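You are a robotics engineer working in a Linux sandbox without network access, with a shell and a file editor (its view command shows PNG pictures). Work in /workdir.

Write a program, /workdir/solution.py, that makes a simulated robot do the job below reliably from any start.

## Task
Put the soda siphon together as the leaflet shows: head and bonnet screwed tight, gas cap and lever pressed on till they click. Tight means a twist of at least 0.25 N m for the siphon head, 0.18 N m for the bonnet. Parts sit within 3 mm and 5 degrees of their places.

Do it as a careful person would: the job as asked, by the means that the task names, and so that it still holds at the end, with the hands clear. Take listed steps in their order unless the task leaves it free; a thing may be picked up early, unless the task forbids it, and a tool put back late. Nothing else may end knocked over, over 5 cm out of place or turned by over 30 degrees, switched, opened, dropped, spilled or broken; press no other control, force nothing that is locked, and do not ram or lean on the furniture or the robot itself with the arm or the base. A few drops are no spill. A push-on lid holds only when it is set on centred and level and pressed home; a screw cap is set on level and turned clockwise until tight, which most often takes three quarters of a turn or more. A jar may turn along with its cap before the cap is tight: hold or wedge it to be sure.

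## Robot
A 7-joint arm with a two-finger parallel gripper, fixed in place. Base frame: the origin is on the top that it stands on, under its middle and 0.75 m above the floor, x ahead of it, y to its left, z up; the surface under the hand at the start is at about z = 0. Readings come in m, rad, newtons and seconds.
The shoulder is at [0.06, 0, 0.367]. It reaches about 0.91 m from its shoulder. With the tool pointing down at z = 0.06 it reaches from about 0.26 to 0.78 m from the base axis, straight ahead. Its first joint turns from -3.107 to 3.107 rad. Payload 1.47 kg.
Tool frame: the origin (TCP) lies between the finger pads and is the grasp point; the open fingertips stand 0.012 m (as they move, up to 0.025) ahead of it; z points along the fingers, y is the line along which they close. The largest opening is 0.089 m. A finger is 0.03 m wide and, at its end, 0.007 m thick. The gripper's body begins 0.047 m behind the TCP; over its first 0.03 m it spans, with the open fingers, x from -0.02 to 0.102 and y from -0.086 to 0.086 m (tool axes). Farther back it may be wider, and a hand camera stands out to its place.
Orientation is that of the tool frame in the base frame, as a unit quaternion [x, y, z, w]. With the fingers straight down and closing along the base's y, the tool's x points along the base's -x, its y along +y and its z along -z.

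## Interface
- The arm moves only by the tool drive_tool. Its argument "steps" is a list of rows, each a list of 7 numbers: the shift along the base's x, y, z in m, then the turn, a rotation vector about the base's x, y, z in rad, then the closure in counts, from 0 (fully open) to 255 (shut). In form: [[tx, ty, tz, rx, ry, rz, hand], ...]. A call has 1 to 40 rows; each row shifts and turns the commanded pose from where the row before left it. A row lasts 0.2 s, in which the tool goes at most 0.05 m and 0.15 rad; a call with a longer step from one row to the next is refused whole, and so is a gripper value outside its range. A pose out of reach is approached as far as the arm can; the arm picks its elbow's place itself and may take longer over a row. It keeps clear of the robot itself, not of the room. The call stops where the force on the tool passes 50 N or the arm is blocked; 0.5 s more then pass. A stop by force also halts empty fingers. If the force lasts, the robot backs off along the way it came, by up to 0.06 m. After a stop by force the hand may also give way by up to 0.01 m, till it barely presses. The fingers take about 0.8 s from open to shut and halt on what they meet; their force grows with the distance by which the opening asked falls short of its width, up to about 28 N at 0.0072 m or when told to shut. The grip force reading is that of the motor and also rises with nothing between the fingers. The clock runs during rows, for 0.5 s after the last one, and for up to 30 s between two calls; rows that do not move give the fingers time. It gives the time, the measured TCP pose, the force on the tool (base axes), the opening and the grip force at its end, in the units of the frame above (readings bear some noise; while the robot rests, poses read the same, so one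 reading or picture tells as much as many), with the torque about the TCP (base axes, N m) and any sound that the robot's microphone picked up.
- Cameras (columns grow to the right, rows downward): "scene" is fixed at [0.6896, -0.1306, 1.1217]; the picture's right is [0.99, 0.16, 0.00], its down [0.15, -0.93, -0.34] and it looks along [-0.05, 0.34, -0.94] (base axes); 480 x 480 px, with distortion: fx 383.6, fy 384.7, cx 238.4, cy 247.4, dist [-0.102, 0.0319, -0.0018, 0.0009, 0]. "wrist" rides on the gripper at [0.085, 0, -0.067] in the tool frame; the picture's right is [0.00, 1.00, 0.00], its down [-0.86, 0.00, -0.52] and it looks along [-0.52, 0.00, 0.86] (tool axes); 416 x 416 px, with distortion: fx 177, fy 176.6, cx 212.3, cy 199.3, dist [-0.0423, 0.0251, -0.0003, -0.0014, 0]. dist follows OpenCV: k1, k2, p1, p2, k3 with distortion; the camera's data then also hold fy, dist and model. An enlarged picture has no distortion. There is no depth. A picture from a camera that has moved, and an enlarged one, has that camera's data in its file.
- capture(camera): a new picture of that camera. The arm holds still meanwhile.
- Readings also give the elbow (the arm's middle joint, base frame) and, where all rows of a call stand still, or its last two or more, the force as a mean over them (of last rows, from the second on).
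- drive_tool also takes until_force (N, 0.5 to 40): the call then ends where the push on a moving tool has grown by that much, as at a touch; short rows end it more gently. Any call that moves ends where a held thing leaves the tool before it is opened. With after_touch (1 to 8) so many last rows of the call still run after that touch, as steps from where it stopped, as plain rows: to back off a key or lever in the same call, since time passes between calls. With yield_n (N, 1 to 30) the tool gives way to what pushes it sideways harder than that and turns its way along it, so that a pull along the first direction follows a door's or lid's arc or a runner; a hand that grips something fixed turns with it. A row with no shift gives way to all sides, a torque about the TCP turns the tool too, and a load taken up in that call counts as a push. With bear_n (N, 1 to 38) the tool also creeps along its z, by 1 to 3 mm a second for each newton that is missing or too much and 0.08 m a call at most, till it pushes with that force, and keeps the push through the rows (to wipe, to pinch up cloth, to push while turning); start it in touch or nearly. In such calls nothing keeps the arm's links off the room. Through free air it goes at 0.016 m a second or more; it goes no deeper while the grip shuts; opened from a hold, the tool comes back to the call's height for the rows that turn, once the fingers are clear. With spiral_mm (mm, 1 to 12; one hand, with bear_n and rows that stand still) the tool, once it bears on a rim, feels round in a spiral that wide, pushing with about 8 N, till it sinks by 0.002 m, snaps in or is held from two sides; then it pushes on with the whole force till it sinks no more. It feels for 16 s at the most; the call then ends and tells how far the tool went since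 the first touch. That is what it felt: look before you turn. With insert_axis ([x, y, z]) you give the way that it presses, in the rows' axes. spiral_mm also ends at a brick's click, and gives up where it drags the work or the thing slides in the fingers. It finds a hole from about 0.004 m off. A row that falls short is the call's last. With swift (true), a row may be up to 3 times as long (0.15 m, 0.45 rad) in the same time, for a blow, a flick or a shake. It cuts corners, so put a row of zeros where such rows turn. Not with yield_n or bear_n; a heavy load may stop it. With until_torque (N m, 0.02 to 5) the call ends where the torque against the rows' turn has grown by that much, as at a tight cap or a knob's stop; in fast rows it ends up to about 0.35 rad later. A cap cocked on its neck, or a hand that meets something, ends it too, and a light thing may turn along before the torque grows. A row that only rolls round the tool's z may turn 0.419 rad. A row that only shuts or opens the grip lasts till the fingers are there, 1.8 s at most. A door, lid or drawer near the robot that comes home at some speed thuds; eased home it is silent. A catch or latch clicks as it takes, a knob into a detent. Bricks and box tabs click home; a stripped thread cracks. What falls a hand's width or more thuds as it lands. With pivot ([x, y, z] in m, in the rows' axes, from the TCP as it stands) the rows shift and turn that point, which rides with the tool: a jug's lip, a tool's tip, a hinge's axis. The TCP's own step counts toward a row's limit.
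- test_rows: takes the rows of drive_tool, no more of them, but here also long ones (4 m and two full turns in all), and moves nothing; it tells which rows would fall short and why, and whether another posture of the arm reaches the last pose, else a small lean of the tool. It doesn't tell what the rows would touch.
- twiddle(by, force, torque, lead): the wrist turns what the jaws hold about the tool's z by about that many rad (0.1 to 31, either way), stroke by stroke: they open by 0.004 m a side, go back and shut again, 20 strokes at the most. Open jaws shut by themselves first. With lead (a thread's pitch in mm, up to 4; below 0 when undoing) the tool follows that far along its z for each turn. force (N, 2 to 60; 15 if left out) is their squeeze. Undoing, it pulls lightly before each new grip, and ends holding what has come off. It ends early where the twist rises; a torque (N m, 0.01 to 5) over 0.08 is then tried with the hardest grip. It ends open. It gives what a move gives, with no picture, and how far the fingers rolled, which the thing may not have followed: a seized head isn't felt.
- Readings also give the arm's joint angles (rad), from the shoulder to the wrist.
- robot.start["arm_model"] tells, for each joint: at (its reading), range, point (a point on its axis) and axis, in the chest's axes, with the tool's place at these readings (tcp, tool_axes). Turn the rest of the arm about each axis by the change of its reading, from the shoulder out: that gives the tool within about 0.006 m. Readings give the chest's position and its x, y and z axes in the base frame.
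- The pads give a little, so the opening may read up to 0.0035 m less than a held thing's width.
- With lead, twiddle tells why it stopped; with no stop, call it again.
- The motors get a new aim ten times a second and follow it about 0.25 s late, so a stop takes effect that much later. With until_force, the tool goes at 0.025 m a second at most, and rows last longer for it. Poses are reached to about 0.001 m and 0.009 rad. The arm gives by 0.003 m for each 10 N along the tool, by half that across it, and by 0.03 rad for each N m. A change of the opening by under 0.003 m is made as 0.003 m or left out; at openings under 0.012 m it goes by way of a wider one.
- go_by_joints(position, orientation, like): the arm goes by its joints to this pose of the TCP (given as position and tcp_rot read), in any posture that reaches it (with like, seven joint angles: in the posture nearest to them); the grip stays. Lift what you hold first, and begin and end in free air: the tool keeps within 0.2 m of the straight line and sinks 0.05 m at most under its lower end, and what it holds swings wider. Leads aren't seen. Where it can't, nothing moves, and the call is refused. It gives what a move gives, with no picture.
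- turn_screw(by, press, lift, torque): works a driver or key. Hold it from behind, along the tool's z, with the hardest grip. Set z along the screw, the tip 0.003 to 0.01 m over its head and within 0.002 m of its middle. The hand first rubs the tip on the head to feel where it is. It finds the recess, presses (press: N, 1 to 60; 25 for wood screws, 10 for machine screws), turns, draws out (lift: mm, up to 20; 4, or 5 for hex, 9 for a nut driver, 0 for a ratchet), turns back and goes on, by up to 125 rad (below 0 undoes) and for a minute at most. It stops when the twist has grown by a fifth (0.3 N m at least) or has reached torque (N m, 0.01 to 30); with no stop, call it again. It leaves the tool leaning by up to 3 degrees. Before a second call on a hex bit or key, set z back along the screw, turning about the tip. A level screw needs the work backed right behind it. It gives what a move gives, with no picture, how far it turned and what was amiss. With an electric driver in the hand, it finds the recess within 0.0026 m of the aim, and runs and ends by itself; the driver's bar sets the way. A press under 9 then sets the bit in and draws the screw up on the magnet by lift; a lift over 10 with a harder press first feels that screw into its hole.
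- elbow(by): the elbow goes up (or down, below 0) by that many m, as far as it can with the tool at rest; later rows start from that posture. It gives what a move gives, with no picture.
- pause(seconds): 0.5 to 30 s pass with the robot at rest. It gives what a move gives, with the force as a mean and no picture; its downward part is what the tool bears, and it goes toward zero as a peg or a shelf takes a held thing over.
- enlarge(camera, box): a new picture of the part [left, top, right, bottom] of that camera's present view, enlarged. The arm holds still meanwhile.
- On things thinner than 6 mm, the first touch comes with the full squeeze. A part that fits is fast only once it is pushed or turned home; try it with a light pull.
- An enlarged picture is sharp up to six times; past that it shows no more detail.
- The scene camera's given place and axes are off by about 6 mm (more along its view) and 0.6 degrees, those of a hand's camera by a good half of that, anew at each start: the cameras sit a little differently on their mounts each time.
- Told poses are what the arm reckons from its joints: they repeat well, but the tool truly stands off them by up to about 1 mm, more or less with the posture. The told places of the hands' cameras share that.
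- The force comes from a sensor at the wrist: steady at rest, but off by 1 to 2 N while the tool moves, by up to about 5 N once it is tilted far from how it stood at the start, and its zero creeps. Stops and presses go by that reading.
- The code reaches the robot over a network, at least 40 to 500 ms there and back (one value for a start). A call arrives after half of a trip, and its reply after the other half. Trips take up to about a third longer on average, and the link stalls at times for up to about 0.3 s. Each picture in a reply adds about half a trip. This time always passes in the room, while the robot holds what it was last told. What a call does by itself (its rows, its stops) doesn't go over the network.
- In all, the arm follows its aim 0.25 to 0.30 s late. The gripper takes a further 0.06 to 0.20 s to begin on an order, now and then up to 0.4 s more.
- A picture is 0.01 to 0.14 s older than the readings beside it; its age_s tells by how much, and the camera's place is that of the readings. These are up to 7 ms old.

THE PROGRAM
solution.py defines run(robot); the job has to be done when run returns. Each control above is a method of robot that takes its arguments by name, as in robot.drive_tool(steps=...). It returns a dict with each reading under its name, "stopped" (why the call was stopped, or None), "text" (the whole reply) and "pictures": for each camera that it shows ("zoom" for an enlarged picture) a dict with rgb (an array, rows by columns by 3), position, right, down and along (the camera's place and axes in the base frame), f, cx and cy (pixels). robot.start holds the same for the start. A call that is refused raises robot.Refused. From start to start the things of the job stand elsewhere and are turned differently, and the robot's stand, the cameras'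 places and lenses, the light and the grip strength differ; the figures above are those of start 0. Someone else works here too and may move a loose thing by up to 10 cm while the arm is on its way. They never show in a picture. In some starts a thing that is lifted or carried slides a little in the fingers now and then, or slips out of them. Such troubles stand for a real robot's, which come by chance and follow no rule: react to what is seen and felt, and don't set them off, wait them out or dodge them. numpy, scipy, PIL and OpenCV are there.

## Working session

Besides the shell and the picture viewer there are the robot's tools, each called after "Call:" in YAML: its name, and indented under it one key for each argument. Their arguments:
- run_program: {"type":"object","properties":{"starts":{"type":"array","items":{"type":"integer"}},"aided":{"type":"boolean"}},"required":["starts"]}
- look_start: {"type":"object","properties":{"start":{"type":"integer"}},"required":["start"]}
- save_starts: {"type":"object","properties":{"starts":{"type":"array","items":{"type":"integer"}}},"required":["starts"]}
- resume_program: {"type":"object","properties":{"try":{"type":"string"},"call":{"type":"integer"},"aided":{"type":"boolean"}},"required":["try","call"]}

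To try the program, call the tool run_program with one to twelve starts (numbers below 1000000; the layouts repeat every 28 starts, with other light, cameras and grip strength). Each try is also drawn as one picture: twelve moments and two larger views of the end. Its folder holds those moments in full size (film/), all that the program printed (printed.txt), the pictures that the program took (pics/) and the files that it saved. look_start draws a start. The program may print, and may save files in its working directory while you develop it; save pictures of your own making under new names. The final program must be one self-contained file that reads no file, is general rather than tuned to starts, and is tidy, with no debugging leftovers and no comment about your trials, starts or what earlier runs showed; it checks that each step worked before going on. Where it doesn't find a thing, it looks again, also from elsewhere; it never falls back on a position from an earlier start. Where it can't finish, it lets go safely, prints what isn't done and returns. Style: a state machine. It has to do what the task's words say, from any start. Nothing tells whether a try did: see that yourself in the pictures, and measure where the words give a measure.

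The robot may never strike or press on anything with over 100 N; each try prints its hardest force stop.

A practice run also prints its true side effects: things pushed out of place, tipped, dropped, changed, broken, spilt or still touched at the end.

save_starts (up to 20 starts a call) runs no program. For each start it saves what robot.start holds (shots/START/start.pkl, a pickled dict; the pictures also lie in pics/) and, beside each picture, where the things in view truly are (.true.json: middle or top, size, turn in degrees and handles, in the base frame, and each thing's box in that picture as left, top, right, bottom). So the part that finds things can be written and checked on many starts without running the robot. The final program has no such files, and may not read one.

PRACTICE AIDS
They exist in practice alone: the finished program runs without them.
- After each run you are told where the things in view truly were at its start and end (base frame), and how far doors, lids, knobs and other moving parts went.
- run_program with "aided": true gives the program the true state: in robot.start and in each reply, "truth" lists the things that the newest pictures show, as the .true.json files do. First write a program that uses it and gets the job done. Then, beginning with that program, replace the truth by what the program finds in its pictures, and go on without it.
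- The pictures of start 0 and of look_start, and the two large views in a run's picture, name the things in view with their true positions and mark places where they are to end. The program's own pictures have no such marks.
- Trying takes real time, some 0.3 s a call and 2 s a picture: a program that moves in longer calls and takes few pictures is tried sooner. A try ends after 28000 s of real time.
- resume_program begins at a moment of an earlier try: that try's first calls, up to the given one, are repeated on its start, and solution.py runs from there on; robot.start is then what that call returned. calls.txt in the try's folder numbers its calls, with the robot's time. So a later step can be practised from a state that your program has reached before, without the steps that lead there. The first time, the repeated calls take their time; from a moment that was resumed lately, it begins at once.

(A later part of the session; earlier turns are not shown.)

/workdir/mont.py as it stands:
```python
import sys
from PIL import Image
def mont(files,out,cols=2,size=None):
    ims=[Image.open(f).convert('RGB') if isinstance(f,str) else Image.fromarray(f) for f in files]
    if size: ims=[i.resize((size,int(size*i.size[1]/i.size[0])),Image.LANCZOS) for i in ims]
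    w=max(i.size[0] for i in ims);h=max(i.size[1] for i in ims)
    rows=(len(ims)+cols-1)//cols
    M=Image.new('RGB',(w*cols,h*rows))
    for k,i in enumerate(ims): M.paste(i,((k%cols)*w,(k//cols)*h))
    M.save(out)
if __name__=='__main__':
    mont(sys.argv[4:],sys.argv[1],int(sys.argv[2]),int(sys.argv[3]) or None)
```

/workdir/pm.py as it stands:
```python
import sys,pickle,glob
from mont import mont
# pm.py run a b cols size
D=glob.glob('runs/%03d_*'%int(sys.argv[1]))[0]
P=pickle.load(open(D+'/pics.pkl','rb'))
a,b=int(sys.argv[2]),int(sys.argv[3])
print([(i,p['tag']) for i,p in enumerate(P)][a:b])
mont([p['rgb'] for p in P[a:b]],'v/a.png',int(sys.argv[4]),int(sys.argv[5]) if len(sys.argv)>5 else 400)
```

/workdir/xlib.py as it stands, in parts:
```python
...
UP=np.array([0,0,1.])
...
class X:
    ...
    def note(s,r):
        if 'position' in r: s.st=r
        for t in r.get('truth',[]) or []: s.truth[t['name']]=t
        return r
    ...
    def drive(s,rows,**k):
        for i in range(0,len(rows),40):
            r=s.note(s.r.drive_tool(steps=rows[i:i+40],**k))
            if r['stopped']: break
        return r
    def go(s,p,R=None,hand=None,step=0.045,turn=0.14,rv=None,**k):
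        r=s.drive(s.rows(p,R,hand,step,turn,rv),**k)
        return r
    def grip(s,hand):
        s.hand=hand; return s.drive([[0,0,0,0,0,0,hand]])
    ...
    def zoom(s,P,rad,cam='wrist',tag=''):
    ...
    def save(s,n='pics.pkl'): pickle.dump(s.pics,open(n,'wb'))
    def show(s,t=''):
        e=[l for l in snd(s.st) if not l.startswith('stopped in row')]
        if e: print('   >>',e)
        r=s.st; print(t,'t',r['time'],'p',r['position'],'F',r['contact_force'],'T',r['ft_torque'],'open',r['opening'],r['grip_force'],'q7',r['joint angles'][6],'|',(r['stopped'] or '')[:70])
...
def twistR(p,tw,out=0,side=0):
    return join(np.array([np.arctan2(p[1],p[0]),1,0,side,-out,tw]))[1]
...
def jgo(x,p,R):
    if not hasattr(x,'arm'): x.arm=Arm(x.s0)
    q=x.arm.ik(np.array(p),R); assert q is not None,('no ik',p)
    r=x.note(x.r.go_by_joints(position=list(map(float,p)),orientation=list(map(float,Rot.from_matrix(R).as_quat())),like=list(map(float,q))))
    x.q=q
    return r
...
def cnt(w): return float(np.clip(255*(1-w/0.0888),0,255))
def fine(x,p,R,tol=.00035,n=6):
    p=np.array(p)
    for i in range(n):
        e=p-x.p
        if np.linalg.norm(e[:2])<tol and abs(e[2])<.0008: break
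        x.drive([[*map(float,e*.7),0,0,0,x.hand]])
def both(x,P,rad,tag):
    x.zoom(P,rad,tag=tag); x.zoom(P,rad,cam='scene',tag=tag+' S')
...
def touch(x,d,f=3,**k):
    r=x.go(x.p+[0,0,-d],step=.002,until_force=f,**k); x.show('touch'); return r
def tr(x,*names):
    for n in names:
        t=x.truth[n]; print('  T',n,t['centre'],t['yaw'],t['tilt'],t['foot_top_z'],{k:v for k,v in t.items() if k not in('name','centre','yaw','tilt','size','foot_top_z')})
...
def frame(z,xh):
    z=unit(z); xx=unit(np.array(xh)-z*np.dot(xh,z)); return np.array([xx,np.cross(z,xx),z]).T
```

View /workdir/v/a.png

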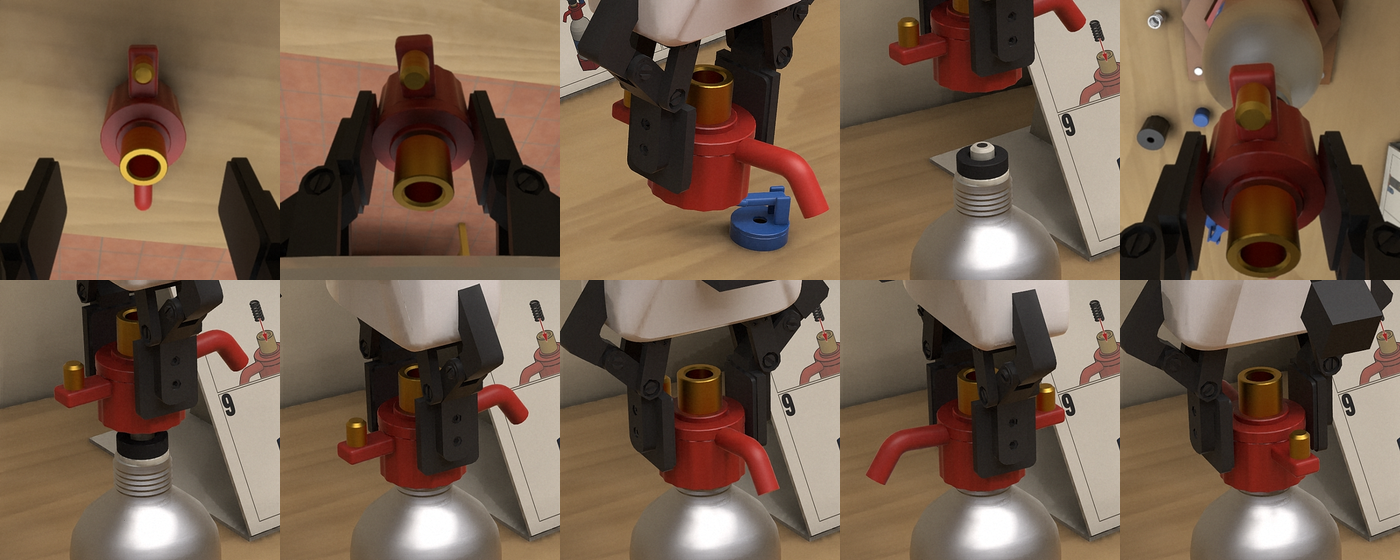

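```bash
cd /workdir
cat > e8.py <<'E'
def run(robot):
    x=X(robot,3,255); B=np.array([.4505,.2955,.171])
    for k in range(3):
        p=x.p; x.grip(cnt(.065)); x.go(p+[0,0,.045]); x.drive([[0,0,0,0,0,np.pi/8,x.hand]]*8); fine(x,p+[0,0,.045],None); x.go(p+[0,0,.001]); x.grip(255); x.show('regrip')
        for i in range(7):
            x.drive([[0,0,0,0,0,-.075,255]]*6,bear_n=4,until_torque=.3); x.show(i)
            if x.st['stopped']: break
        if x.st['stopped']: break
    x.note(robot.pause(seconds=.5)); x.show()
    for i in range(4):
        x.drive([[0,0,0,0,0,-.01,255]]+[[0]*6+[255]]*2); x.show('more')
        if abs(x.st['ft_torque'][2])>.5: break
    x.grip(cnt(.065)); x.go(x.p+[0,0,.065]); both(x,B+[0,0,.03],.06,'tight'); tr(x,'siphon head','siphon bottle')
    x.save()
E
cat xlib.py e8.py > solution.py
```

```text
(no output)
```

Call:
resume_program:
  try: "009_start3"
  call: 179
  aided: true

```text
start 3: the program ran to its end; ended at 321 s after 57 calls; force stops 0; side effects: none; picture: runs/010_start3/film.png
truly, at the start (base frame, m): riser tube middle [0.256, 0.459, 0.101], turned -6.0 degrees; neck seal middle [0.499, 0.179, 0.004], turned 87.0 degrees; valve spring middle [0.456, 0.197, 0.011], turned 117.0 degrees; valve pin middle [0.335, 0.212, 0.021], turned -62.0 degrees; siphon head middle [0.643, 0.377, 0.02], turned 133.0 degrees; bonnet middle [0.589, 0.176, 0.014], turned 131.0 degrees; gas cap middle [0.57, 0.231, 0.008], turned 82.0 degrees; soda lever middle [0.735, 0.252, 0.02], turned 65.0 degrees; siphon bottle middle [0.45, 0.295, 0.088], turned 0.0 degrees; peg board middle [0.309, 0.439, 0.084], turned -6.0 degrees
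truly, at the end (base frame, m): valve spring middle [0.456, 0.197, 0.011], turned 117.0 degrees; valve pin middle [0.335, 0.212, 0.021], turned -62.0 degrees; siphon head middle [0.446, 0.287, 0.182], turned -29.0 degrees; bonnet middle [0.589, 0.176, 0.014], turned 131.0 degrees; gas cap middle [0.57, 0.231, 0.008], turned 82.0 degrees; soda lever middle [0.735, 0.252, 0.02], turned 65.0 degrees; siphon bottle middle [0.451, 0.295, 0.088], turned 0.0 degrees; peg board middle [0.309, 0.438, 0.084], turned -5.0 degrees
65] F [-1.4, -1.4, 3.7] T [-0.09, 0.04, 0.04] open 0.044 27.7 q7 -0.099 | 
1 t 278.0 p [0.4505, 0.2955, 0.1963] F [-1.5, -1.1, 3.8] T [-0.08, 0.07, 0.05] open 0.044 28.2 q7 0.344 | 
2 t 280.0 p [0.4505, 0.2956, 0.1961] F [-1.2, -1.2, 3.7] T [-0.11, 0.05, 0.05] open 0.044 27.6 q7 0.778 | 
3 t 282.0 p [0.4506, 0.2957, 0.1959] F [-1.5, -1.3, 3.8] T [-0.09, 0.06, 0.04] open 0.044 27.6 q7 1.211 | 
4 t 284.0 p [0.4508, 0.2956, 0.1956] F [-1.4, -1.1, 4.2] T [-0.09, 0.07, 0.05] open 0.044 26.9 q7 1.646 | 
5 t 285.9 p [0.4508, 0.2956, 0.1954] F [-1.3, -1.5, 4.2] T [-0.08, 0.07, 0.05] open 0.044 27.7 q7 2.072 | 
6 t 287.9 p [0.4509, 0.2956, 0.1952] F [-0.4, -1.0, 2.8] T [-0.07, 0.1, 0.04] open 0.044 27.5 q7 2.503 | 
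   >> ['mean force: [-0.28, 0.26, -0.2]']
regrip t 296.2 p [0.4508, 0.2956, 0.1961] F [-0.5, 0.0, -0.1] T [-0.04, 0.03, 0.0] open 0.044 27.7 q7 -0.538 | 
0 t 298.1 p [0.451, 0.2957, 0.1959] F [-1.8, -1.2, 3.5] T [-0.08, 0.07, 0.05] open 0.044 27.8 q7 -0.101 | 
1 t 300.1 p [0.451, 0.2956, 0.1957] F [-1.8, -1.1, 3.6] T [-0.06, 0.08, 0.05] open 0.044 27.6 q7 0.333 | 
2 t 302.1 p [0.4512, 0.2957, 0.1954] F [-1.6, -1.2, 3.8] T [-0.08, 0.09, 0.05] open 0.044 27.8 q7 0.768 | 
3 t 304.1 p [0.4512, 0.2956, 0.1952] F [-1.9, -0.8, 3.8] T [-0.09, 0.1, 0.04] open 0.044 27.8 q7 1.203 | 
4 t 306.0 p [0.4512, 0.2956, 0.1949] F [-1.8, -1.3, 3.7] T [-0.09, 0.1, 0.05] open 0.044 27.7 q7 1.634 | 
5 t 308.0 p [0.4507, 0.2953, 0.1948] F [-1.9, -1.6, 4.1] T [-0.06, 0.08, 0.06] open 0.044 28.2 q7 2.063 | 
6 t 310.0 p [0.4506, 0.2952, 0.1946] F [-0.9, -0.9, 2.2] T [-0.05, 0.06, 0.04] open 0.044 27.6 q7 2.484 | 
   >> ['mean force: [-0.9, -0.85, 2.02]']
 t 311.4 p [0.4506, 0.2952, 0.1946] F [-1.0, -0.9, 2.0] T [-0.05, 0.06, 0.02] open 0.044 27.7 q7 2.484 | 
   >> ['mean force: [-0.71, -0.65, 2.1]']
more t 312.8 p [0.4506, 0.2952, 0.1946] F [-0.8, -0.7, 2.2] T [-0.05, 0.07, 0.04] open 0.044 27.7 q7 2.494 | 
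   >> ['mean force: [-0.63, -0.65, 2.22]']
more t 314.2 p [0.4506, 0.2952, 0.1946] F [-0.6, -0.7, 2.2] T [-0.05, 0.1, 0.04] open 0.044 28.0 q7 2.503 | 
   >> ['mean force: [-0.76, -0.64, 2.25]']
more t 315.6 p [0.4506, 0.2952, 0.1946] F [-0.8, -0.6, 2.3] T [-0.05, 0.05, 0.04] open 0.044 28.0 q7 2.513 | 
   >> ['mean force: [-0.7, -0.52, 2.3]']
more t 317.0 p [0.4506, 0.2952, 0.1946] F [-0.7, -0.5, 2.4] T [-0.06, 0.09, 0.05] open 0.044 27.6 q7 2.522 | 
  T siphon head [0.446, 0.287, 0.182] -29.0 0 [0.155, 0.209] {}
  T siphon bottle [0.451, 0.295, 0.088] 0.0 0 [0.005, 0.171] {}
```

```bash
cd /workdir; D=$(ls -d runs/* | tail -1); echo $D; tail -2 $D/calls.txt; head -8 $D/printed.txt
```

```text
runs/010_start3
235 320.2 s enlarge
236 320.6 s enlarge
   >> ['mean force: [-0.47, -0.13, -0.14]']
regrip t 245.7 p [0.4507, 0.2955, 0.1973] F [-0.7, -0.1, -0.2] T [0.0, 0.01, 0.02] open 0.044 28.1 q7 -0.527 | 
0 t 247.7 p [0.4511, 0.2956, 0.1971] F [-2.0, -1.2, 3.9] T [-0.02, 0.06, 0.04] open 0.044 27.6 q7 -0.091 | 
1 t 249.6 p [0.4511, 0.2956, 0.1969] F [-1.8, -1.2, 3.7] T [-0.06, 0.05, 0.04] open 0.044 27.7 q7 0.346 | 
2 t 251.6 p [0.4511, 0.2955, 0.1966] F [-2.7, -1.4, 5.3] T [-0.06, 0.06, 0.06] open 0.044 28.1 q7 0.787 | 
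3 t 253.5 p [0.451, 0.2954, 0.1964] F [-2.2, -1.7, 5.7] T [-0.09, 0.13, 0.06] open 0.044 27.6 q7 1.218 | 
4 t 255.5 p [0.451, 0.2953, 0.1962] F [-2.3, -0.8, 3.9] T [-0.04, 0.06, 0.06] open 0.044 27.6 q7 1.649 | 
5 t 257.4 p [0.4509, 0.2952, 0.1959] F [-2.0, -1.3, 4.3] T [-0.04, 0.07, 0.05] open 0.044 28.1 q7 2.079 | 
```

```bash
cd /workdir; cat > e9.py <<'E'
def run(robot):
    x=X(robot,3,cnt(.065)); B=np.array([.4507,.2955,.171]); x.note(robot.pause(seconds=.5))
    p=x.p-[0,0,.065]
    for k in range(3):
        x.grip(cnt(.065)); x.go(p+[0,0,.045]); x.drive([[0,0,0,0,0,np.pi/8,x.hand]]*8); fine(x,p+[0,0,.045],None); x.go(p+[0,0,.001]); x.grip(255); x.show('regrip')
        for i in range(7):
            x.drive([[0,0,0,0,0,-.075,255]]*6,bear_n=4,until_torque=.3); x.show(i)
            if x.st['stopped']: break
        if x.st['stopped']: break
        p=x.p
    x.note(robot.pause(seconds=.5)); x.show()
    for i in range(8):
        x.drive([[0,0,0,0,0,-.02,255]]+[[0]*6+[255]]*2); x.show('more')
        if abs(x.st['ft_torque'][2])>.45: break
    x.grip(cnt(.065)); x.go(x.p+[0,0,.065]); both(x,B+[0,0,.03],.06,'tight'); tr(x,'siphon head','siphon bottle')
    x.save()
E
sed -i "s/if e: print('   >>',e)/e=[l for l in e if not l.startswith('mean force')]\n        if e: print('   >>',e)/" xlib.py; cat xlib.py e9.py > solution.py
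```

```text
(no output)
```

Call:
resume_program:
  try: "010_start3"
  call: 234
  aided: true

```text
start 3: the program ran to its end; ended at 351 s after 23 calls; force stops 0; side effects: none; picture: runs/011_start3/film.png
truly, at the start (base frame, m): riser tube middle [0.256, 0.459, 0.101], turned -6.0 degrees; neck seal middle [0.499, 0.179, 0.004], turned 87.0 degrees; valve spring middle [0.456, 0.197, 0.011], turned 117.0 degrees; valve pin middle [0.335, 0.212, 0.021], turned -62.0 degrees; siphon head middle [0.643, 0.377, 0.02], turned 133.0 degrees; bonnet middle [0.589, 0.176, 0.014], turned 131.0 degrees; gas cap middle [0.57, 0.231, 0.008], turned 82.0 degrees; soda lever middle [0.735, 0.252, 0.02], turned 65.0 degrees; siphon bottle middle [0.45, 0.295, 0.088], turned 0.0 degrees; peg board middle [0.309, 0.439, 0.084], turned -6.0 degrees
truly, at the end (base frame, m): valve spring middle [0.456, 0.197, 0.011], turned 117.0 degrees; valve pin middle [0.335, 0.212, 0.021], turned -62.0 degrees; siphon head middle [0.441, 0.296, 0.182], turned -96.0 degrees; bonnet middle [0.589, 0.176, 0.014], turned 131.0 degrees; gas cap middle [0.57, 0.231, 0.008], turned 82.0 degrees; soda lever middle [0.735, 0.252, 0.02], turned 65.0 degrees; siphon bottle middle [0.45, 0.295, 0.088], turned -2.0 degrees; peg board middle [0.309, 0.438, 0.084], turned -5.0 degrees
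regrip t 329.6 p [0.4502, 0.2946, 0.194] F [-0.5, 0.2, -0.3] T [-0.07, 0.05, 0.0] open 0.044 28.1 q7 -0.496 | 
0 t 331.5 p [0.4506, 0.295, 0.1938] F [-1.9, -1.1, 3.9] T [-0.07, 0.09, 0.04] open 0.044 27.8 q7 -0.066 | 
1 t 333.6 p [0.4507, 0.2953, 0.1938] F [-2.6, -0.4, 4.5] T [-0.3, 0.13, 0.04] open 0.044 27.8 q7 0.367 | 
2 t 335.3 p [0.4506, 0.2948, 0.1936] F [-0.3, -1.1, 0.1] T [0.0, 0.08, -0.11] open 0.0436 27.2 q7 0.6 | stopped in row 5: the torque grew by the amount asked; the commanded p
 t 336.6 p [0.4507, 0.2952, 0.1936] F [0.4, -1.5, -0.3] T [-0.07, 0.08, -0.03] open 0.0436 26.9 q7 0.599 | 
more t 338.0 p [0.4502, 0.2954, 0.1936] F [-0.7, 0.0, -0.4] T [0.03, 0.1, 0.03] open 0.0436 27.3 q7 0.618 | 
more t 339.4 p [0.4505, 0.2954, 0.1935] F [0.7, 0.1, -0.4] T [-0.04, 0.1, 0.06] open 0.0436 27.8 q7 0.635 | 
more t 340.8 p [0.4505, 0.295, 0.1935] F [0.8, -0.3, -0.3] T [-0.03, 0.07, 0.14] open 0.0436 27.7 q7 0.651 | 
more t 342.1 p [0.4505, 0.295, 0.1935] F [0.7, -0.3, -0.4] T [0.02, 0.03, 0.24] open 0.0436 27.8 q7 0.67 | 
more t 343.5 p [0.4504, 0.295, 0.1935] F [0.3, 0.0, 0.1] T [-0.14, 0.14, 0.34] open 0.0436 27.5 q7 0.686 | 
more t 344.9 p [0.4504, 0.295, 0.1935] F [0.5, 0.1, 0.1] T [-0.15, 0.13, 0.37] open 0.0436 26.7 q7 0.703 | 
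more t 346.2 p [0.4508, 0.295, 0.1935] F [-0.1, -2.2, -0.1] T [0.05, 0.04, 0.3] open 0.0436 26.9 q7 0.723 | 
more t 347.6 p [0.4508, 0.295, 0.1936] F [0.9, -0.7, -0.4] T [0.05, 0.08, 0.26] open 0.0436 26.8 q7 0.74 | 
  T siphon head [0.441, 0.296, 0.182] -96.0 0 [0.155, 0.209] {}
  T siphon bottle [0.45, 0.295, 0.088] -2.0 0 [0.005, 0.171] {}
```

```bash
cd /workdir; D=$(ls -d runs/* | tail -1); echo $D; tail -2 $D/calls.txt; head -4 $D/printed.txt
```

```text
runs/011_start3
256 350.4 s enlarge
257 350.8 s enlarge
regrip t 329.6 p [0.4502, 0.2946, 0.194] F [-0.5, 0.2, -0.3] T [-0.07, 0.05, 0.0] open 0.044 28.1 q7 -0.496 | 
0 t 331.5 p [0.4506, 0.295, 0.1938] F [-1.9, -1.1, 3.9] T [-0.07, 0.09, 0.04] open 0.044 27.8 q7 -0.066 | 
1 t 333.6 p [0.4507, 0.2953, 0.1938] F [-2.6, -0.4, 4.5] T [-0.3, 0.13, 0.04] open 0.044 27.8 q7 0.367 | 
2 t 335.3 p [0.4506, 0.2948, 0.1936] F [-0.3, -1.1, 0.1] T [0.0, 0.08, -0.11] open 0.0436 27.2 q7 0.6 | stopped in row 5: the torque grew by the amount asked; the commanded p
```

```bash
cd /workdir
cat > e10.py <<'E'
def pick(x,P,R,z,w,hand,tag):
    jgo(x,[*P[:2],.3],R); x.go([*P[:2],z+.045],R,hand=cnt(w)); fine(x,[*P[:2],z+.045],R); x.zoom(P,.03,tag=tag); x.go([*P[:2],z]); x.grip(hand); x.show(tag+' grip')
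    x.go([*P[:2],.3]); both(x,x.p-[0,0,.025],.03,tag+' held'); tr(x,tag); x.show()
    return x.p-x.truth[tag]['centre']
def run(robot):
    x=X(robot,3,cnt(.065)); B=np.array([.4507,.2953,.209]); x.note(robot.pause(seconds=.5)); x.go([*x.p[:2],.3])
    R=frame(-UP,[0,-1,0]); P=np.array([.456,.197,.011])
    pick(x,P,R,.039,.03,cnt(.009),'valve spring')
    x.go(B+[0,0,.05]); fine(x,B+[0,0,.044],R); both(x,B,.03,'over'); touch(x,.018,3); x.zoom(B,.03,'scene'); tr(x,'valve spring'); x.grip(cnt(.025)); x.go(x.p+[0,0,.04]); both(x,B,.03,'spring in'); tr(x,'valve spring'); x.go([*x.p[:2],.3])
    P=np.array([.335,.212,.021]); R=frame(-UP,[0,-1,0])
    pick(x,P,R,.05,.025,255,'valve pin')
    x.go(B+[0,0,.08]); fine(x,B+[0,0,.066],R); both(x,B+[0,0,.01],.03,'over'); touch(x,.03,2); x.zoom(B+[0,0,.01],.03,'scene'); tr(x,'valve pin'); x.grip(cnt(.025)); x.go(x.p+[0,0,.04]); both(x,B+[0,0,.01],.03,'pin in'); tr(x,'valve pin','valve spring'); x.go([*x.p[:2],.3])
    P=np.array([.589,.176,.014]); R=twistR(P,0)
    off=pick(x,P,R,.034,.05,255,'bonnet')
    R=twistR(B,-2.6); jgo(x,B+[0,0,.09],R); fine(x,B+[0,0,.072],R); both(x,B+[0,0,.03],.03,'over'); touch(x,.06,3); x.zoom(B+[0,0,.01],.03,'scene'); tr(x,'bonnet','valve pin')
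    for f in (5,9):
        x.drive([[0]*6+[255]]*5,bear_n=f); x.show('bear')
    for i in range(6):
        x.drive([[0,0,0,0,0,-.15,255]]*6,bear_n=9,until_torque=.2); x.show(i)
        if x.st['stopped']: break
    x.zoom(B+[0,0,.01],.03,'scene'); tr(x,'bonnet','valve pin','valve spring')
    x.save()
E
cat xlib.py e10.py > solution.py
```

```text
(no output)
```

Call:
resume_program:
  try: "011_start3"
  call: 255
  aided: true

```text
start 3: the program ran to its end; ended at 460 s after 91 calls; force stops 0; side effects: sif bonnet is still touched; picture: runs/012_start3/film.png
truly, at the start (base frame, m): riser tube middle [0.256, 0.459, 0.101], turned -6.0 degrees; neck seal middle [0.499, 0.179, 0.004], turned 87.0 degrees; valve spring middle [0.456, 0.197, 0.011], turned 117.0 degrees; valve pin middle [0.335, 0.212, 0.021], turned -62.0 degrees; siphon head middle [0.643, 0.377, 0.02], turned 133.0 degrees; bonnet middle [0.589, 0.176, 0.014], turned 131.0 degrees; gas cap middle [0.57, 0.231, 0.008], turned 82.0 degrees; soda lever middle [0.735, 0.252, 0.02], turned 65.0 degrees; siphon bottle middle [0.45, 0.295, 0.088], turned 0.0 degrees; peg board middle [0.309, 0.439, 0.084], turned -6.0 degrees
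truly, at the end (base frame, m): valve pin middle [0.451, 0.296, 0.22], turned -58.0 degrees; siphon head middle [0.441, 0.296, 0.182], turned -96.0 degrees; bonnet middle [0.451, 0.296, 0.216], turned -7.0 degrees; gas cap middle [0.57, 0.231, 0.008], turned 82.0 degrees; soda lever middle [0.735, 0.252, 0.02], turned 65.0 degrees; siphon bottle middle [0.45, 0.295, 0.088], turned -1.0 degrees; peg board middle [0.309, 0.438, 0.084], turned -5.0 degrees
507, 0.2953, 0.2354] F [0.5, 0.1, -0.3] T [-0.03, 0.09, 0.0] open 0.0116 18.0 q7 2.225 | 
  T valve spring [0.451, 0.295, 0.208] 114.0 0 [0.197, 0.219] {}
  T valve spring [0.45, 0.295, 0.202] 109.0 0 [0.191, 0.213] {}
valve pin grip t 392.0 p [0.3355, 0.2119, 0.0498] F [0.5, 0.2, -0.3] T [-0.04, 0.07, 0.01] open 0.0068 27.4 q7 2.231 | 
  T valve pin [0.335, 0.212, 0.272] -61.0 1 [0.25, 0.293] {}
 t 393.9 p [0.3347, 0.2119, 0.2993] F [0.4, 0.3, -1.0] T [-0.05, 0.07, 0.0] open 0.0068 27.7 q7 2.227 | 
touch t 406.7 p [0.4508, 0.296, 0.2501] F [0.5, 0.1, 0.2] T [-0.04, 0.08, 0.01] open 0.0068 27.9 q7 2.217 | stopped in row 15: the force on the tool changed by as much as was ask
  T valve pin [0.451, 0.296, 0.22] -58.0 0 [0.199, 0.241] {}
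  T valve pin [0.451, 0.296, 0.22] -58.0 0 [0.199, 0.241] {}
  T valve spring [0.45, 0.295, 0.202] 109.0 0 [0.191, 0.213] {}
bonnet grip t 425.8 p [0.5887, 0.1763, 0.034] F [0.5, 0.2, 0.1] T [-0.02, 0.1, -0.01] open 0.0308 27.9 q7 0.033 | 
  T bonnet [0.589, 0.176, 0.279] 136.0 0 [0.266, 0.293] {}
 t 427.9 p [0.5887, 0.1755, 0.3] F [0.3, 0.0, -0.2] T [-0.02, 0.06, 0.0] open 0.0308 28.1 q7 0.033 | 
touch t 443.8 p [0.4508, 0.2955, 0.2411] F [0.5, 0.2, -0.3] T [-0.05, 0.09, 0.01] open 0.0308 27.8 q7 -2.501 | stopped in row 22: the force on the tool changed by as much as was ask
  T bonnet [0.45, 0.296, 0.221] -58.0 0 [0.207, 0.235] {}
  T valve pin [0.451, 0.296, 0.22] -58.0 0 [0.199, 0.241] {}
bear t 445.9 p [0.4507, 0.2955, 0.237] F [-1.7, -1.5, 5.9] T [-0.13, 0.17, 0.01] open 0.0308 27.3 q7 -2.499 | 
bear t 447.6 p [0.4512, 0.296, 0.2371] F [-2.8, -2.4, 9.5] T [-0.2, 0.23, 0.03] open 0.0308 27.7 q7 -2.498 | 
0 t 449.6 p [0.4512, 0.296, 0.237] F [-3.3, -2.3, 9.8] T [-0.19, 0.29, 0.04] open 0.0308 27.6 q7 -1.613 | 
1 t 451.6 p [0.4514, 0.2963, 0.2371] F [-2.9, -2.4, 9.2] T [-0.15, 0.26, 0.04] open 0.0308 27.9 q7 -0.724 | 
2 t 453.6 p [0.4512, 0.2963, 0.2369] F [-3.2, -2.0, 9.3] T [-0.17, 0.23, 0.03] open 0.0308 27.8 q7 0.166 | 
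3 t 455.5 p [0.4513, 0.2958, 0.2366] F [-3.7, -2.7, 9.6] T [-0.32, 0.27, 0.04] open 0.0308 27.9 q7 1.056 | 
4 t 457.5 p [0.4507, 0.2955, 0.2358] F [-3.0, -1.7, 7.8] T [-0.24, 0.27, 0.05] open 0.0308 28.3 q7 1.936 | 
5 t 459.5 p [0.4509, 0.2958, 0.2356] F [-2.6, -1.8, 9.1] T [-0.12, 0.19, 0.04] open 0.0308 28.0 q7 2.822 | 
  T bonnet [0.451, 0.296, 0.216] -7.0 0 [0.202, 0.229] {}
  T valve pin [0.451, 0.296, 0.22] -58.0 0 [0.199, 0.241] {}
  T valve spring [0.451, 0.296, 0.202] 109.0 0 [0.191, 0.213] {}
```

```bash
cd /workdir; D=$(ls -d runs/* | tail -1); echo $D; tail -2 $D/calls.txt; head -14 $D/printed.txt; python3 pm.py 12 0 24 8 235
```

```text
runs/012_start3
345 459.5 s drive_tool
346 459.7 s enlarge
valve spring grip t 365.3 p [0.4552, 0.197, 0.0385] F [0.4, 0.2, 0.0] T [-0.05, 0.07, 0.01] open 0.0116 17.8 q7 2.016 | 
  T valve spring [0.456, 0.197, 0.273] 114.0 0 [0.262, 0.284] {}
 t 367.4 p [0.4557, 0.1965, 0.2997] F [0.4, 0.1, -1.1] T [-0.03, 0.07, 0.01] open 0.0116 18.7 q7 2.028 | 
touch t 374.9 p [0.4507, 0.2953, 0.2354] F [0.5, 0.1, -0.3] T [-0.03, 0.09, 0.0] open 0.0116 18.0 q7 2.225 | 
  T valve spring [0.451, 0.295, 0.208] 114.0 0 [0.197, 0.219] {}
  T valve spring [0.45, 0.295, 0.202] 109.0 0 [0.191, 0.213] {}
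valve pin grip t 392.0 p [0.3355, 0.2119, 0.0498] F [0.5, 0.2, -0.3] T [-0.04, 0.07, 0.01] open 0.0068 27.4 q7 2.231 | 
  T valve pin [0.335, 0.212, 0.272] -61.0 1 [0.25, 0.293] {}
 t 393.9 p [0.3347, 0.2119, 0.2993] F [0.4, 0.3, -1.0] T [-0.05, 0.07, 0.0] open 0.0068 27.7 q7 2.227 | 
touch t 406.7 p [0.4508, 0.296, 0.2501] F [0.5, 0.1, 0.2] T [-0.04, 0.08, 0.01] open 0.0068 27.9 q7 2.217 | stopped in row 15: the force on the tool changed by as much as was ask
  T valve pin [0.451, 0.296, 0.22] -58.0 0 [0.199, 0.241] {}
  T valve pin [0.451, 0.296, 0.22] -58.0 0 [0.199, 0.241] {}
  T valve spring [0.45, 0.295, 0.202] 109.0 0 [0.191, 0.213] {}
bonnet grip t 425.8 p [0.5887, 0.1763, 0.034] F [0.5, 0.2, 0.1] T [-0.02, 0.1, -0.01] open 0.0308 27.9 q7 0.033 | 
[(0, 'valve spring'), (1, 'valve spring held'), (2, 'valve spring held S'), (3, 'over'), (4, 'over S'), (5, ''), (6, 'spring in'), (7, 'spring in S'), (8, 'valve pin'), (9, 'valve pin held'), (10, 'valve pin held S'), (11, 'over'), (12, 'over S'), (13, ''), (14, 'pin in'), (15, 'pin in S'), (16, 'bonnet'), (17, 'bonnet held'), (18, 'bonnet held S'), (19, 'over'), (20, 'over S'), (21, ''), (22, '')]
```

View /workdir/v/a.png

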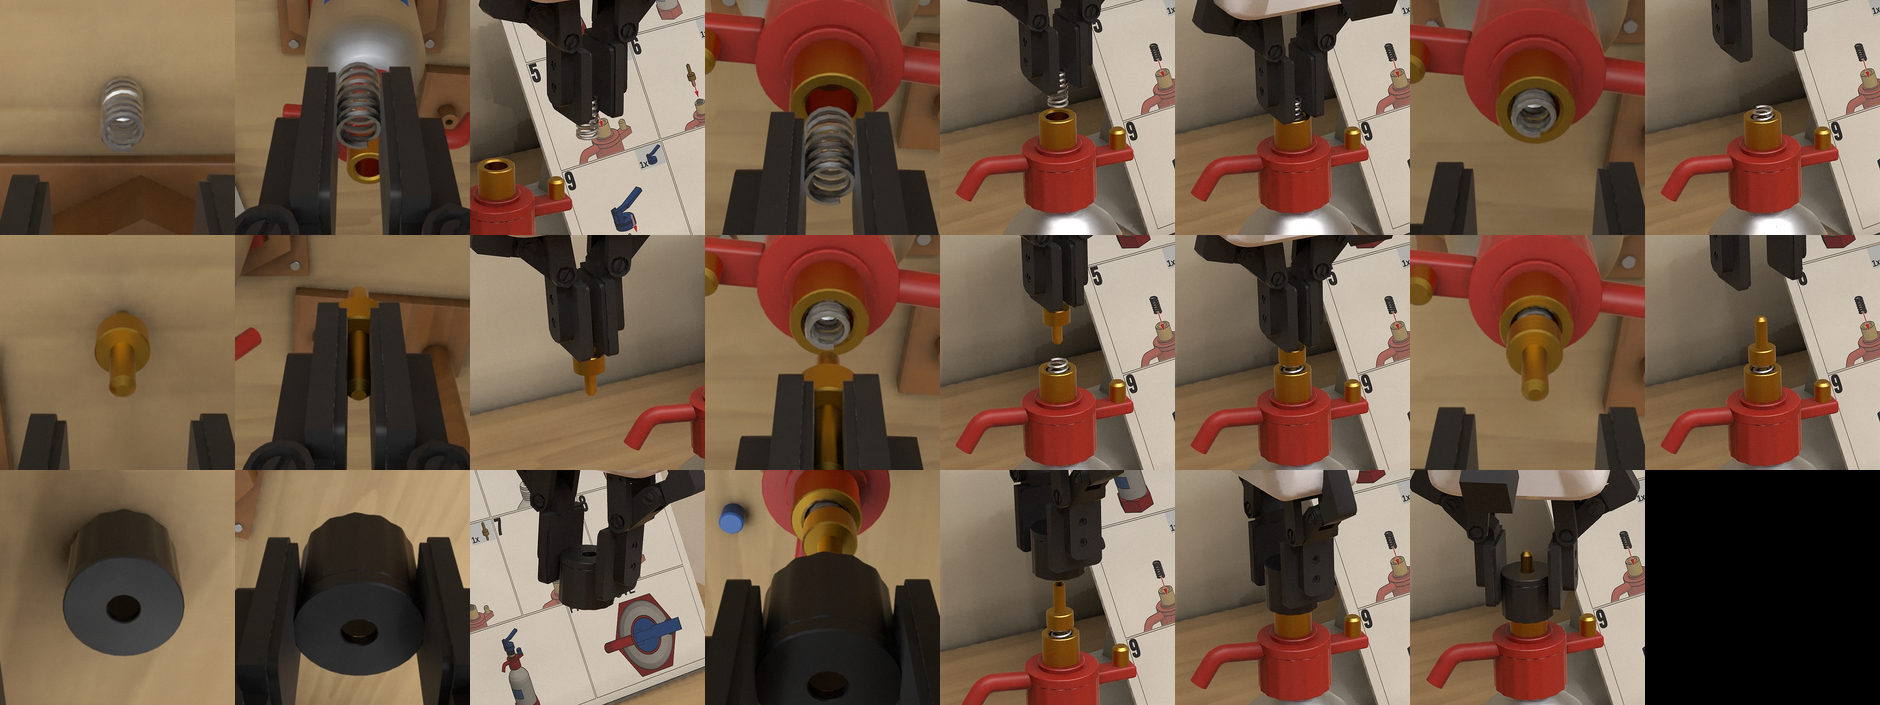

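```bash
cd /workdir
cat > e11.py <<'E'
def pick(x,P,R,z,w,hand,tag):
    jgo(x,[*P[:2],.3],R); x.go([*P[:2],z+.045],R,hand=cnt(w)); fine(x,[*P[:2],z+.045],R); x.zoom(P,.03,tag=tag); x.go([*P[:2],z]); x.grip(hand); x.show(tag+' grip')
    x.go([*P[:2],.3]); x.zoom(x.p-[0,0,.025],.03,tag=tag+' held'); tr(x,tag)
def press(x,n):
    for i in range(n):
        x.drive([[0,0,-.001,0,0,0,x.hand]]*2+[[0]*6+[x.hand]]*2); x.show('press')
        if x.st['stopped'] or x.st['contact_force'][2]>42 or 'click' in x.st['text']: break
def run(robot):
    x=X(robot,3,255); B=np.array([.4507,.2953,.209])
    for i in range(3):
        x.note(robot.twiddle(by=20,force=25,torque=.28,lead=2)); x.show('twiddle'); x.zoom(B+[0,0,.01],.03,'scene'); tr(x,'bonnet','valve pin','siphon head')
        if 'twist' in x.st['text']: break
    x.hand=cnt(.045); x.go([*x.p[:2],.3])
    t=x.truth['siphon head']; a=np.radians(t['yaw']+90); Xd=np.array([np.cos(a),np.sin(a),0]); S=B+Xd*.038; S[2]=.1915
    P=np.array([.57,.231,.008]); R=frame(-UP,Xd); pick(x,P+Xd*.003,R,.030,.04,255,'gas cap')
    off=x.p-x.truth['gas cap']['centre']; x.go(S+Xd*.003+[0,0,.05]); fine(x,S+Xd*.003+[0,0,.036],R); both(x,S,.03,'over'); touch(x,.02,3); x.zoom(S,.03,'scene'); tr(x,'gas cap')
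    press(x,10); x.zoom(S,.03,'scene'); tr(x,'gas cap'); x.go(x.p+[0,0,.0]); x.drive([[0,0,.003,0,0,0,cnt(.03)]]+[[0]*6+[cnt(.03)]]*3); x.hand=cnt(.03); x.go([*x.p[:2],.3]); both(x,S,.04,'cap on'); tr(x,'gas cap')
    a=np.radians(155); L=np.array([np.cos(a),np.sin(a),0]); P=np.array([.7513,.2444,0]); z=-UP*np.cos(.4)-L*np.sin(.4); R=frame(z,-L)
    p=P+[0,0,.008]-z*.024; x.hand=cnt(.06); jgo(x,p+[0,0,.12],R); x.go(p+[0,0,.05]); x.zoom(P+[0,0,.02],.05,tag='lever'); x.go(p); x.grip(255); x.show('lever grip'); x.go(p+[0,0,.1]); x.go([.6,.15,.25]); both(x,x.p+z*.02,.05,'lever held'); tr(x,'soda lever')
    q=np.array([.55,.08,0]); jgo(x,q+p-P+[0,0,.1],R); x.go(q+p-P+[0,0,.008]); touch(x,.015); x.grip(cnt(.06)); x.go(x.p+[0,0,.06]); x.zoom(q+[0,0,.02],.05,'scene'); tr(x,'soda lever')
    t=x.truth['soda lever']; a=np.radians(t['yaw']+90); L=np.array([np.cos(a),np.sin(a),0]); P=np.array(t['centre'])-L*.018
    R=frame(-UP,-L); pick(x,P,R,.027,.06,255,'soda lever')
    R=frame(-UP,-Xd); jgo(x,B+[0,0,.09],R); fine(x,B+[0,0,.065],R); both(x,B+[0,0,.03],.05,'over'); touch(x,.04,3); x.zoom(B+[0,0,.02],.05,'scene'); tr(x,'soda lever')
    press(x,10); x.zoom(B+[0,0,.02],.05,'scene'); x.drive([[0,0,.003,0,0,0,cnt(.06)]]+[[0]*6+[cnt(.06)]]*3); x.hand=cnt(.06); x.go([*x.p[:2],.31]); both(x,B+[0,0,.02],.06,'lever on'); tr(x,'soda lever','bonnet','valve pin','siphon head')
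    x.save()
E
cat xlib.py e11.py > solution.py
```

```text
(no output)
```

Call:
resume_program:
  try: "012_start3"
  call: 345
  aided: true

```text
start 3: the program ran to its end; ended at 638 s after 82 calls; force stops 0; side effects: none; picture: runs/013_start3/film.png
truly, at the start (base frame, m): riser tube middle [0.256, 0.459, 0.101], turned -6.0 degrees; neck seal middle [0.499, 0.179, 0.004], turned 87.0 degrees; valve spring middle [0.456, 0.197, 0.011], turned 117.0 degrees; valve pin middle [0.335, 0.212, 0.021], turned -62.0 degrees; siphon head middle [0.643, 0.377, 0.02], turned 133.0 degrees; bonnet middle [0.589, 0.176, 0.014], turned 131.0 degrees; gas cap middle [0.57, 0.231, 0.008], turned 82.0 degrees; soda lever middle [0.735, 0.252, 0.02], turned 65.0 degrees; siphon bottle middle [0.45, 0.295, 0.088], turned 0.0 degrees; peg board middle [0.309, 0.439, 0.084], turned -6.0 degrees
truly, at the end (base frame, m): valve pin middle [0.451, 0.295, 0.22], turned -60.0 degrees; siphon head middle [0.441, 0.296, 0.182], turned -95.0 degrees; bonnet middle [0.45, 0.295, 0.212], turned -80.0 degrees; gas cap middle [0.488, 0.292, 0.19], turned 96.0 degrees; soda lever middle [0.467, 0.292, 0.237], turned -99.0 degrees; siphon bottle middle [0.45, 0.295, 0.088], turned 1.0 degrees; peg board middle [0.309, 0.438, 0.084], turned -5.0 degrees
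, 12.4] T [-0.15, 0.26, 0.01] open 0.018 28.5 q7 0.717 | 
press t 567.4 p [0.4952, 0.2919, 0.212] F [-1.3, -2.7, 14.8] T [-0.15, 0.25, 0.01] open 0.018 27.7 q7 0.716 | 
  T gas cap [0.493, 0.292, 0.19] 82.0 0 [0.182, 0.198] {}
  T gas cap [0.488, 0.292, 0.19] 96.0 0 [0.182, 0.198] {}
lever grip t 579.7 p [0.7423, 0.2486, 0.0293] F [0.6, 0.2, 0.0] T [-0.05, 0.09, -0.03] open 0.0388 27.8 q7 1.211 | 
  T soda lever [0.592, 0.154, 0.241] 65.0 0 [0.22, 0.261] {}
touch t 589.2 p [0.5413, 0.0846, 0.0294] F [0.6, 0.4, 0.6] T [-0.05, 0.13, -0.03] open 0.0388 27.8 q7 2.131 | stopped in row 7: the force on the tool changed by as much as was aske
  T soda lever [0.534, 0.088, 0.02] 65.0 0 [0.0, 0.041] {}
soda lever grip t 601.3 p [0.5499, 0.0805, 0.0263] F [0.7, 0.4, 0.0] T [-0.05, 0.14, 0.0] open 0.0388 27.8 q7 0.618 | 
  T soda lever [0.535, 0.087, 0.294] 65.0 0 [0.273, 0.314] {}
touch t 617.1 p [0.4508, 0.2953, 0.2511] F [0.3, 0.1, -0.1] T [-0.06, 0.12, 0.01] open 0.0388 27.9 q7 -2.372 | stopped in row 15: the force on the tool changed by as much as was ask
  T soda lever [0.469, 0.293, 0.245] -96.0 0 [0.225, 0.265] {}
press t 619.0 p [0.451, 0.2955, 0.2512] F [-0.8, -0.8, 3.7] T [-0.1, 0.21, 0.02] open 0.0388 28.0 q7 -2.372 | 
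press t 620.7 p [0.451, 0.2955, 0.2512] F [-1.1, -0.3, 6.4] T [-0.13, 0.23, 0.0] open 0.0388 28.2 q7 -2.372 | 
press t 622.3 p [0.4515, 0.2956, 0.2501] F [-1.1, -0.7, 8.0] T [-0.2, 0.25, -0.01] open 0.0388 27.8 q7 -2.37 | 
press t 624.0 p [0.4505, 0.2952, 0.2442] F [0.6, 0.4, 2.5] T [-0.09, 0.08, 0.01] open 0.0388 27.7 q7 -2.368 | 
press t 625.7 p [0.4508, 0.2956, 0.2441] F [-1.2, -0.7, 5.9] T [-0.11, 0.05, 0.01] open 0.0388 27.6 q7 -2.367 | 
press t 627.3 p [0.4511, 0.2957, 0.2433] F [-1.4, -0.4, 6.7] T [-0.07, 0.06, 0.01] open 0.0388 27.3 q7 -2.368 | 
press t 628.9 p [0.4516, 0.2957, 0.2432] F [-2.1, -1.4, 10.5] T [-0.07, 0.11, 0.01] open 0.0388 27.4 q7 -2.368 | 
press t 630.5 p [0.4519, 0.2964, 0.2433] F [-2.9, -2.1, 13.8] T [-0.12, 0.12, 0.0] open 0.0388 27.8 q7 -2.367 | 
press t 632.1 p [0.4523, 0.2961, 0.2431] F [-3.7, -2.5, 17.1] T [-0.13, 0.2, 0.01] open 0.0388 27.9 q7 -2.368 | 
press t 633.7 p [0.4524, 0.2966, 0.2432] F [-4.4, -3.2, 20.4] T [-0.16, 0.25, -0.01] open 0.0388 27.8 q7 -2.367 | 
  T soda lever [0.467, 0.292, 0.237] -99.0 0 [0.217, 0.258] {}
  T bonnet [0.45, 0.295, 0.212] -80.0 0 [0.199, 0.226] {}
  T valve pin [0.451, 0.295, 0.22] -60.0 0 [0.199, 0.241] {}
  T siphon head [0.441, 0.296, 0.182] -95.0 0 [0.155, 0.209] {}
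```

```bash
cd /workdir; D=$(ls -d runs/* | tail -1); echo $D; tail -1 $D/calls.txt; head -24 $D/printed.txt | cut -c1-250; python3 pm.py 13 0 24 7 260
```

```text
runs/013_start3
427 637.5 s enlarge
   >> ['fingers rolled: 13.614', 'strokes: 7', 'stopped: the twist at the wrist rose to the torque asked for']
twiddle t 530.0 p [0.4503, 0.2949, 0.2312] F [0.6, 0.1, -0.1] T [-0.02, 0.12, 0.0] open 0.046 0.1 q7 0.126 | the twist at the wrist rose to the torque asked for
  T bonnet [0.45, 0.295, 0.212] -81.0 0 [0.199, 0.226] {}
  T valve pin [0.451, 0.295, 0.22] -61.0 0 [0.199, 0.241] {}
  T siphon head [0.441, 0.296, 0.182] -96.0 0 [0.155, 0.209] {}
gas cap grip t 541.5 p [0.5725, 0.2311, 0.0298] F [0.6, 0.2, 0.0] T [-0.03, 0.1, 0.01] open 0.018 28.3 q7 0.532 | 
  T gas cap [0.57, 0.23, 0.278] 82.0 0 [0.27, 0.286] {}
touch t 550.2 p [0.4911, 0.291, 0.221] F [0.3, 0.0, -0.1] T [-0.03, 0.13, 0.01] open 0.018 27.6 q7 0.716 | stopped in row 6: the force on the tool changed by as much as was aske
  T gas cap [0.488, 0.291, 0.199] 82.0 0 [0.191, 0.206] {}
press t 552.3 p [0.4915, 0.2912, 0.2211] F [-0.7, -0.8, 3.1] T [-0.06, 0.19, 0.01] open 0.018 27.9 q7 0.714 | 
press t 554.7 p [0.4921, 0.2913, 0.2181] F [-1.1, -0.5, -1.0] T [-0.06, 0.1, 0.01] open 0.018 27.8 q7 0.716 | 
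press t 556.2 p [0.4917, 0.2915, 0.2164] F [-0.7, -0.7, 0.3] T [-0.05, 0.14, 0.01] open 0.018 27.8 q7 0.716 | 
press t 557.9 p [0.4914, 0.2913, 0.2138] F [-0.6, -0.7, 0.0] T [-0.05, 0.16, 0.01] open 0.018 28.0 q7 0.716 | 
press t 559.5 p [0.4915, 0.2909, 0.2124] F [-0.5, -0.6, 0.4] T [-0.05, 0.17, 0.0] open 0.018 28.6 q7 0.716 | 
press t 561.0 p [0.4922, 0.291, 0.2121] F [-0.9, -1.0, 3.4] T [-0.08, 0.18, 0.01] open 0.018 28.4 q7 0.716 | 
press t 562.7 p [0.4938, 0.2914, 0.2121] F [-0.9, -1.5, 6.4] T [-0.1, 0.22, 0.0] open 0.018 27.8 q7 0.716 | 
press t 564.2 p [0.4942, 0.2915, 0.2121] F [-1.3, -1.8, 9.4] T [-0.12, 0.23, 0.0] open 0.018 28.3 q7 0.714 | 
press t 565.9 p [0.4944, 0.2916, 0.2122] F [-1.2, -2.9, 12.4] T [-0.15, 0.26, 0.01] open 0.018 28.5 q7 0.717 | 
press t 567.4 p [0.4952, 0.2919, 0.212] F [-1.3, -2.7, 14.8] T [-0.15, 0.25, 0.01] open 0.018 27.7 q7 0.716 | 
  T gas cap [0.493, 0.292, 0.19] 82.0 0 [0.182, 0.198] {}
  T gas cap [0.488, 0.292, 0.19] 96.0 0 [0.182, 0.198] {}
lever grip t 579.7 p [0.7423, 0.2486, 0.0293] F [0.6, 0.2, 0.0] T [-0.05, 0.09, -0.03] open 0.0388 27.8 q7 1.211 | 
  T soda lever [0.592, 0.154, 0.241] 65.0 0 [0.22, 0.261] {}
touch t 589.2 p [0.5413, 0.0846, 0.0294] F [0.6, 0.4, 0.6] T [-0.05, 0.13, -0.03] open 0.0388 27.8 q7 2.131 | stopped in row 7: the force on the tool changed by as much as was aske
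[(0, ''), (1, 'gas cap'), (2, 'gas cap held'), (3, 'over'), (4, 'over S'), (5, ''), (6, ''), (7, 'cap on'), (8, 'cap on S'), (9, 'lever'), (10, 'lever held'), (11, 'lever held S'), (12, ''), (13, 'soda lever'), (14, 'soda lever held'), (15, 'over'), (16, 'over S'), (17, ''), (18, ''), (19, 'lever on'), (20, 'lever on S')]
```

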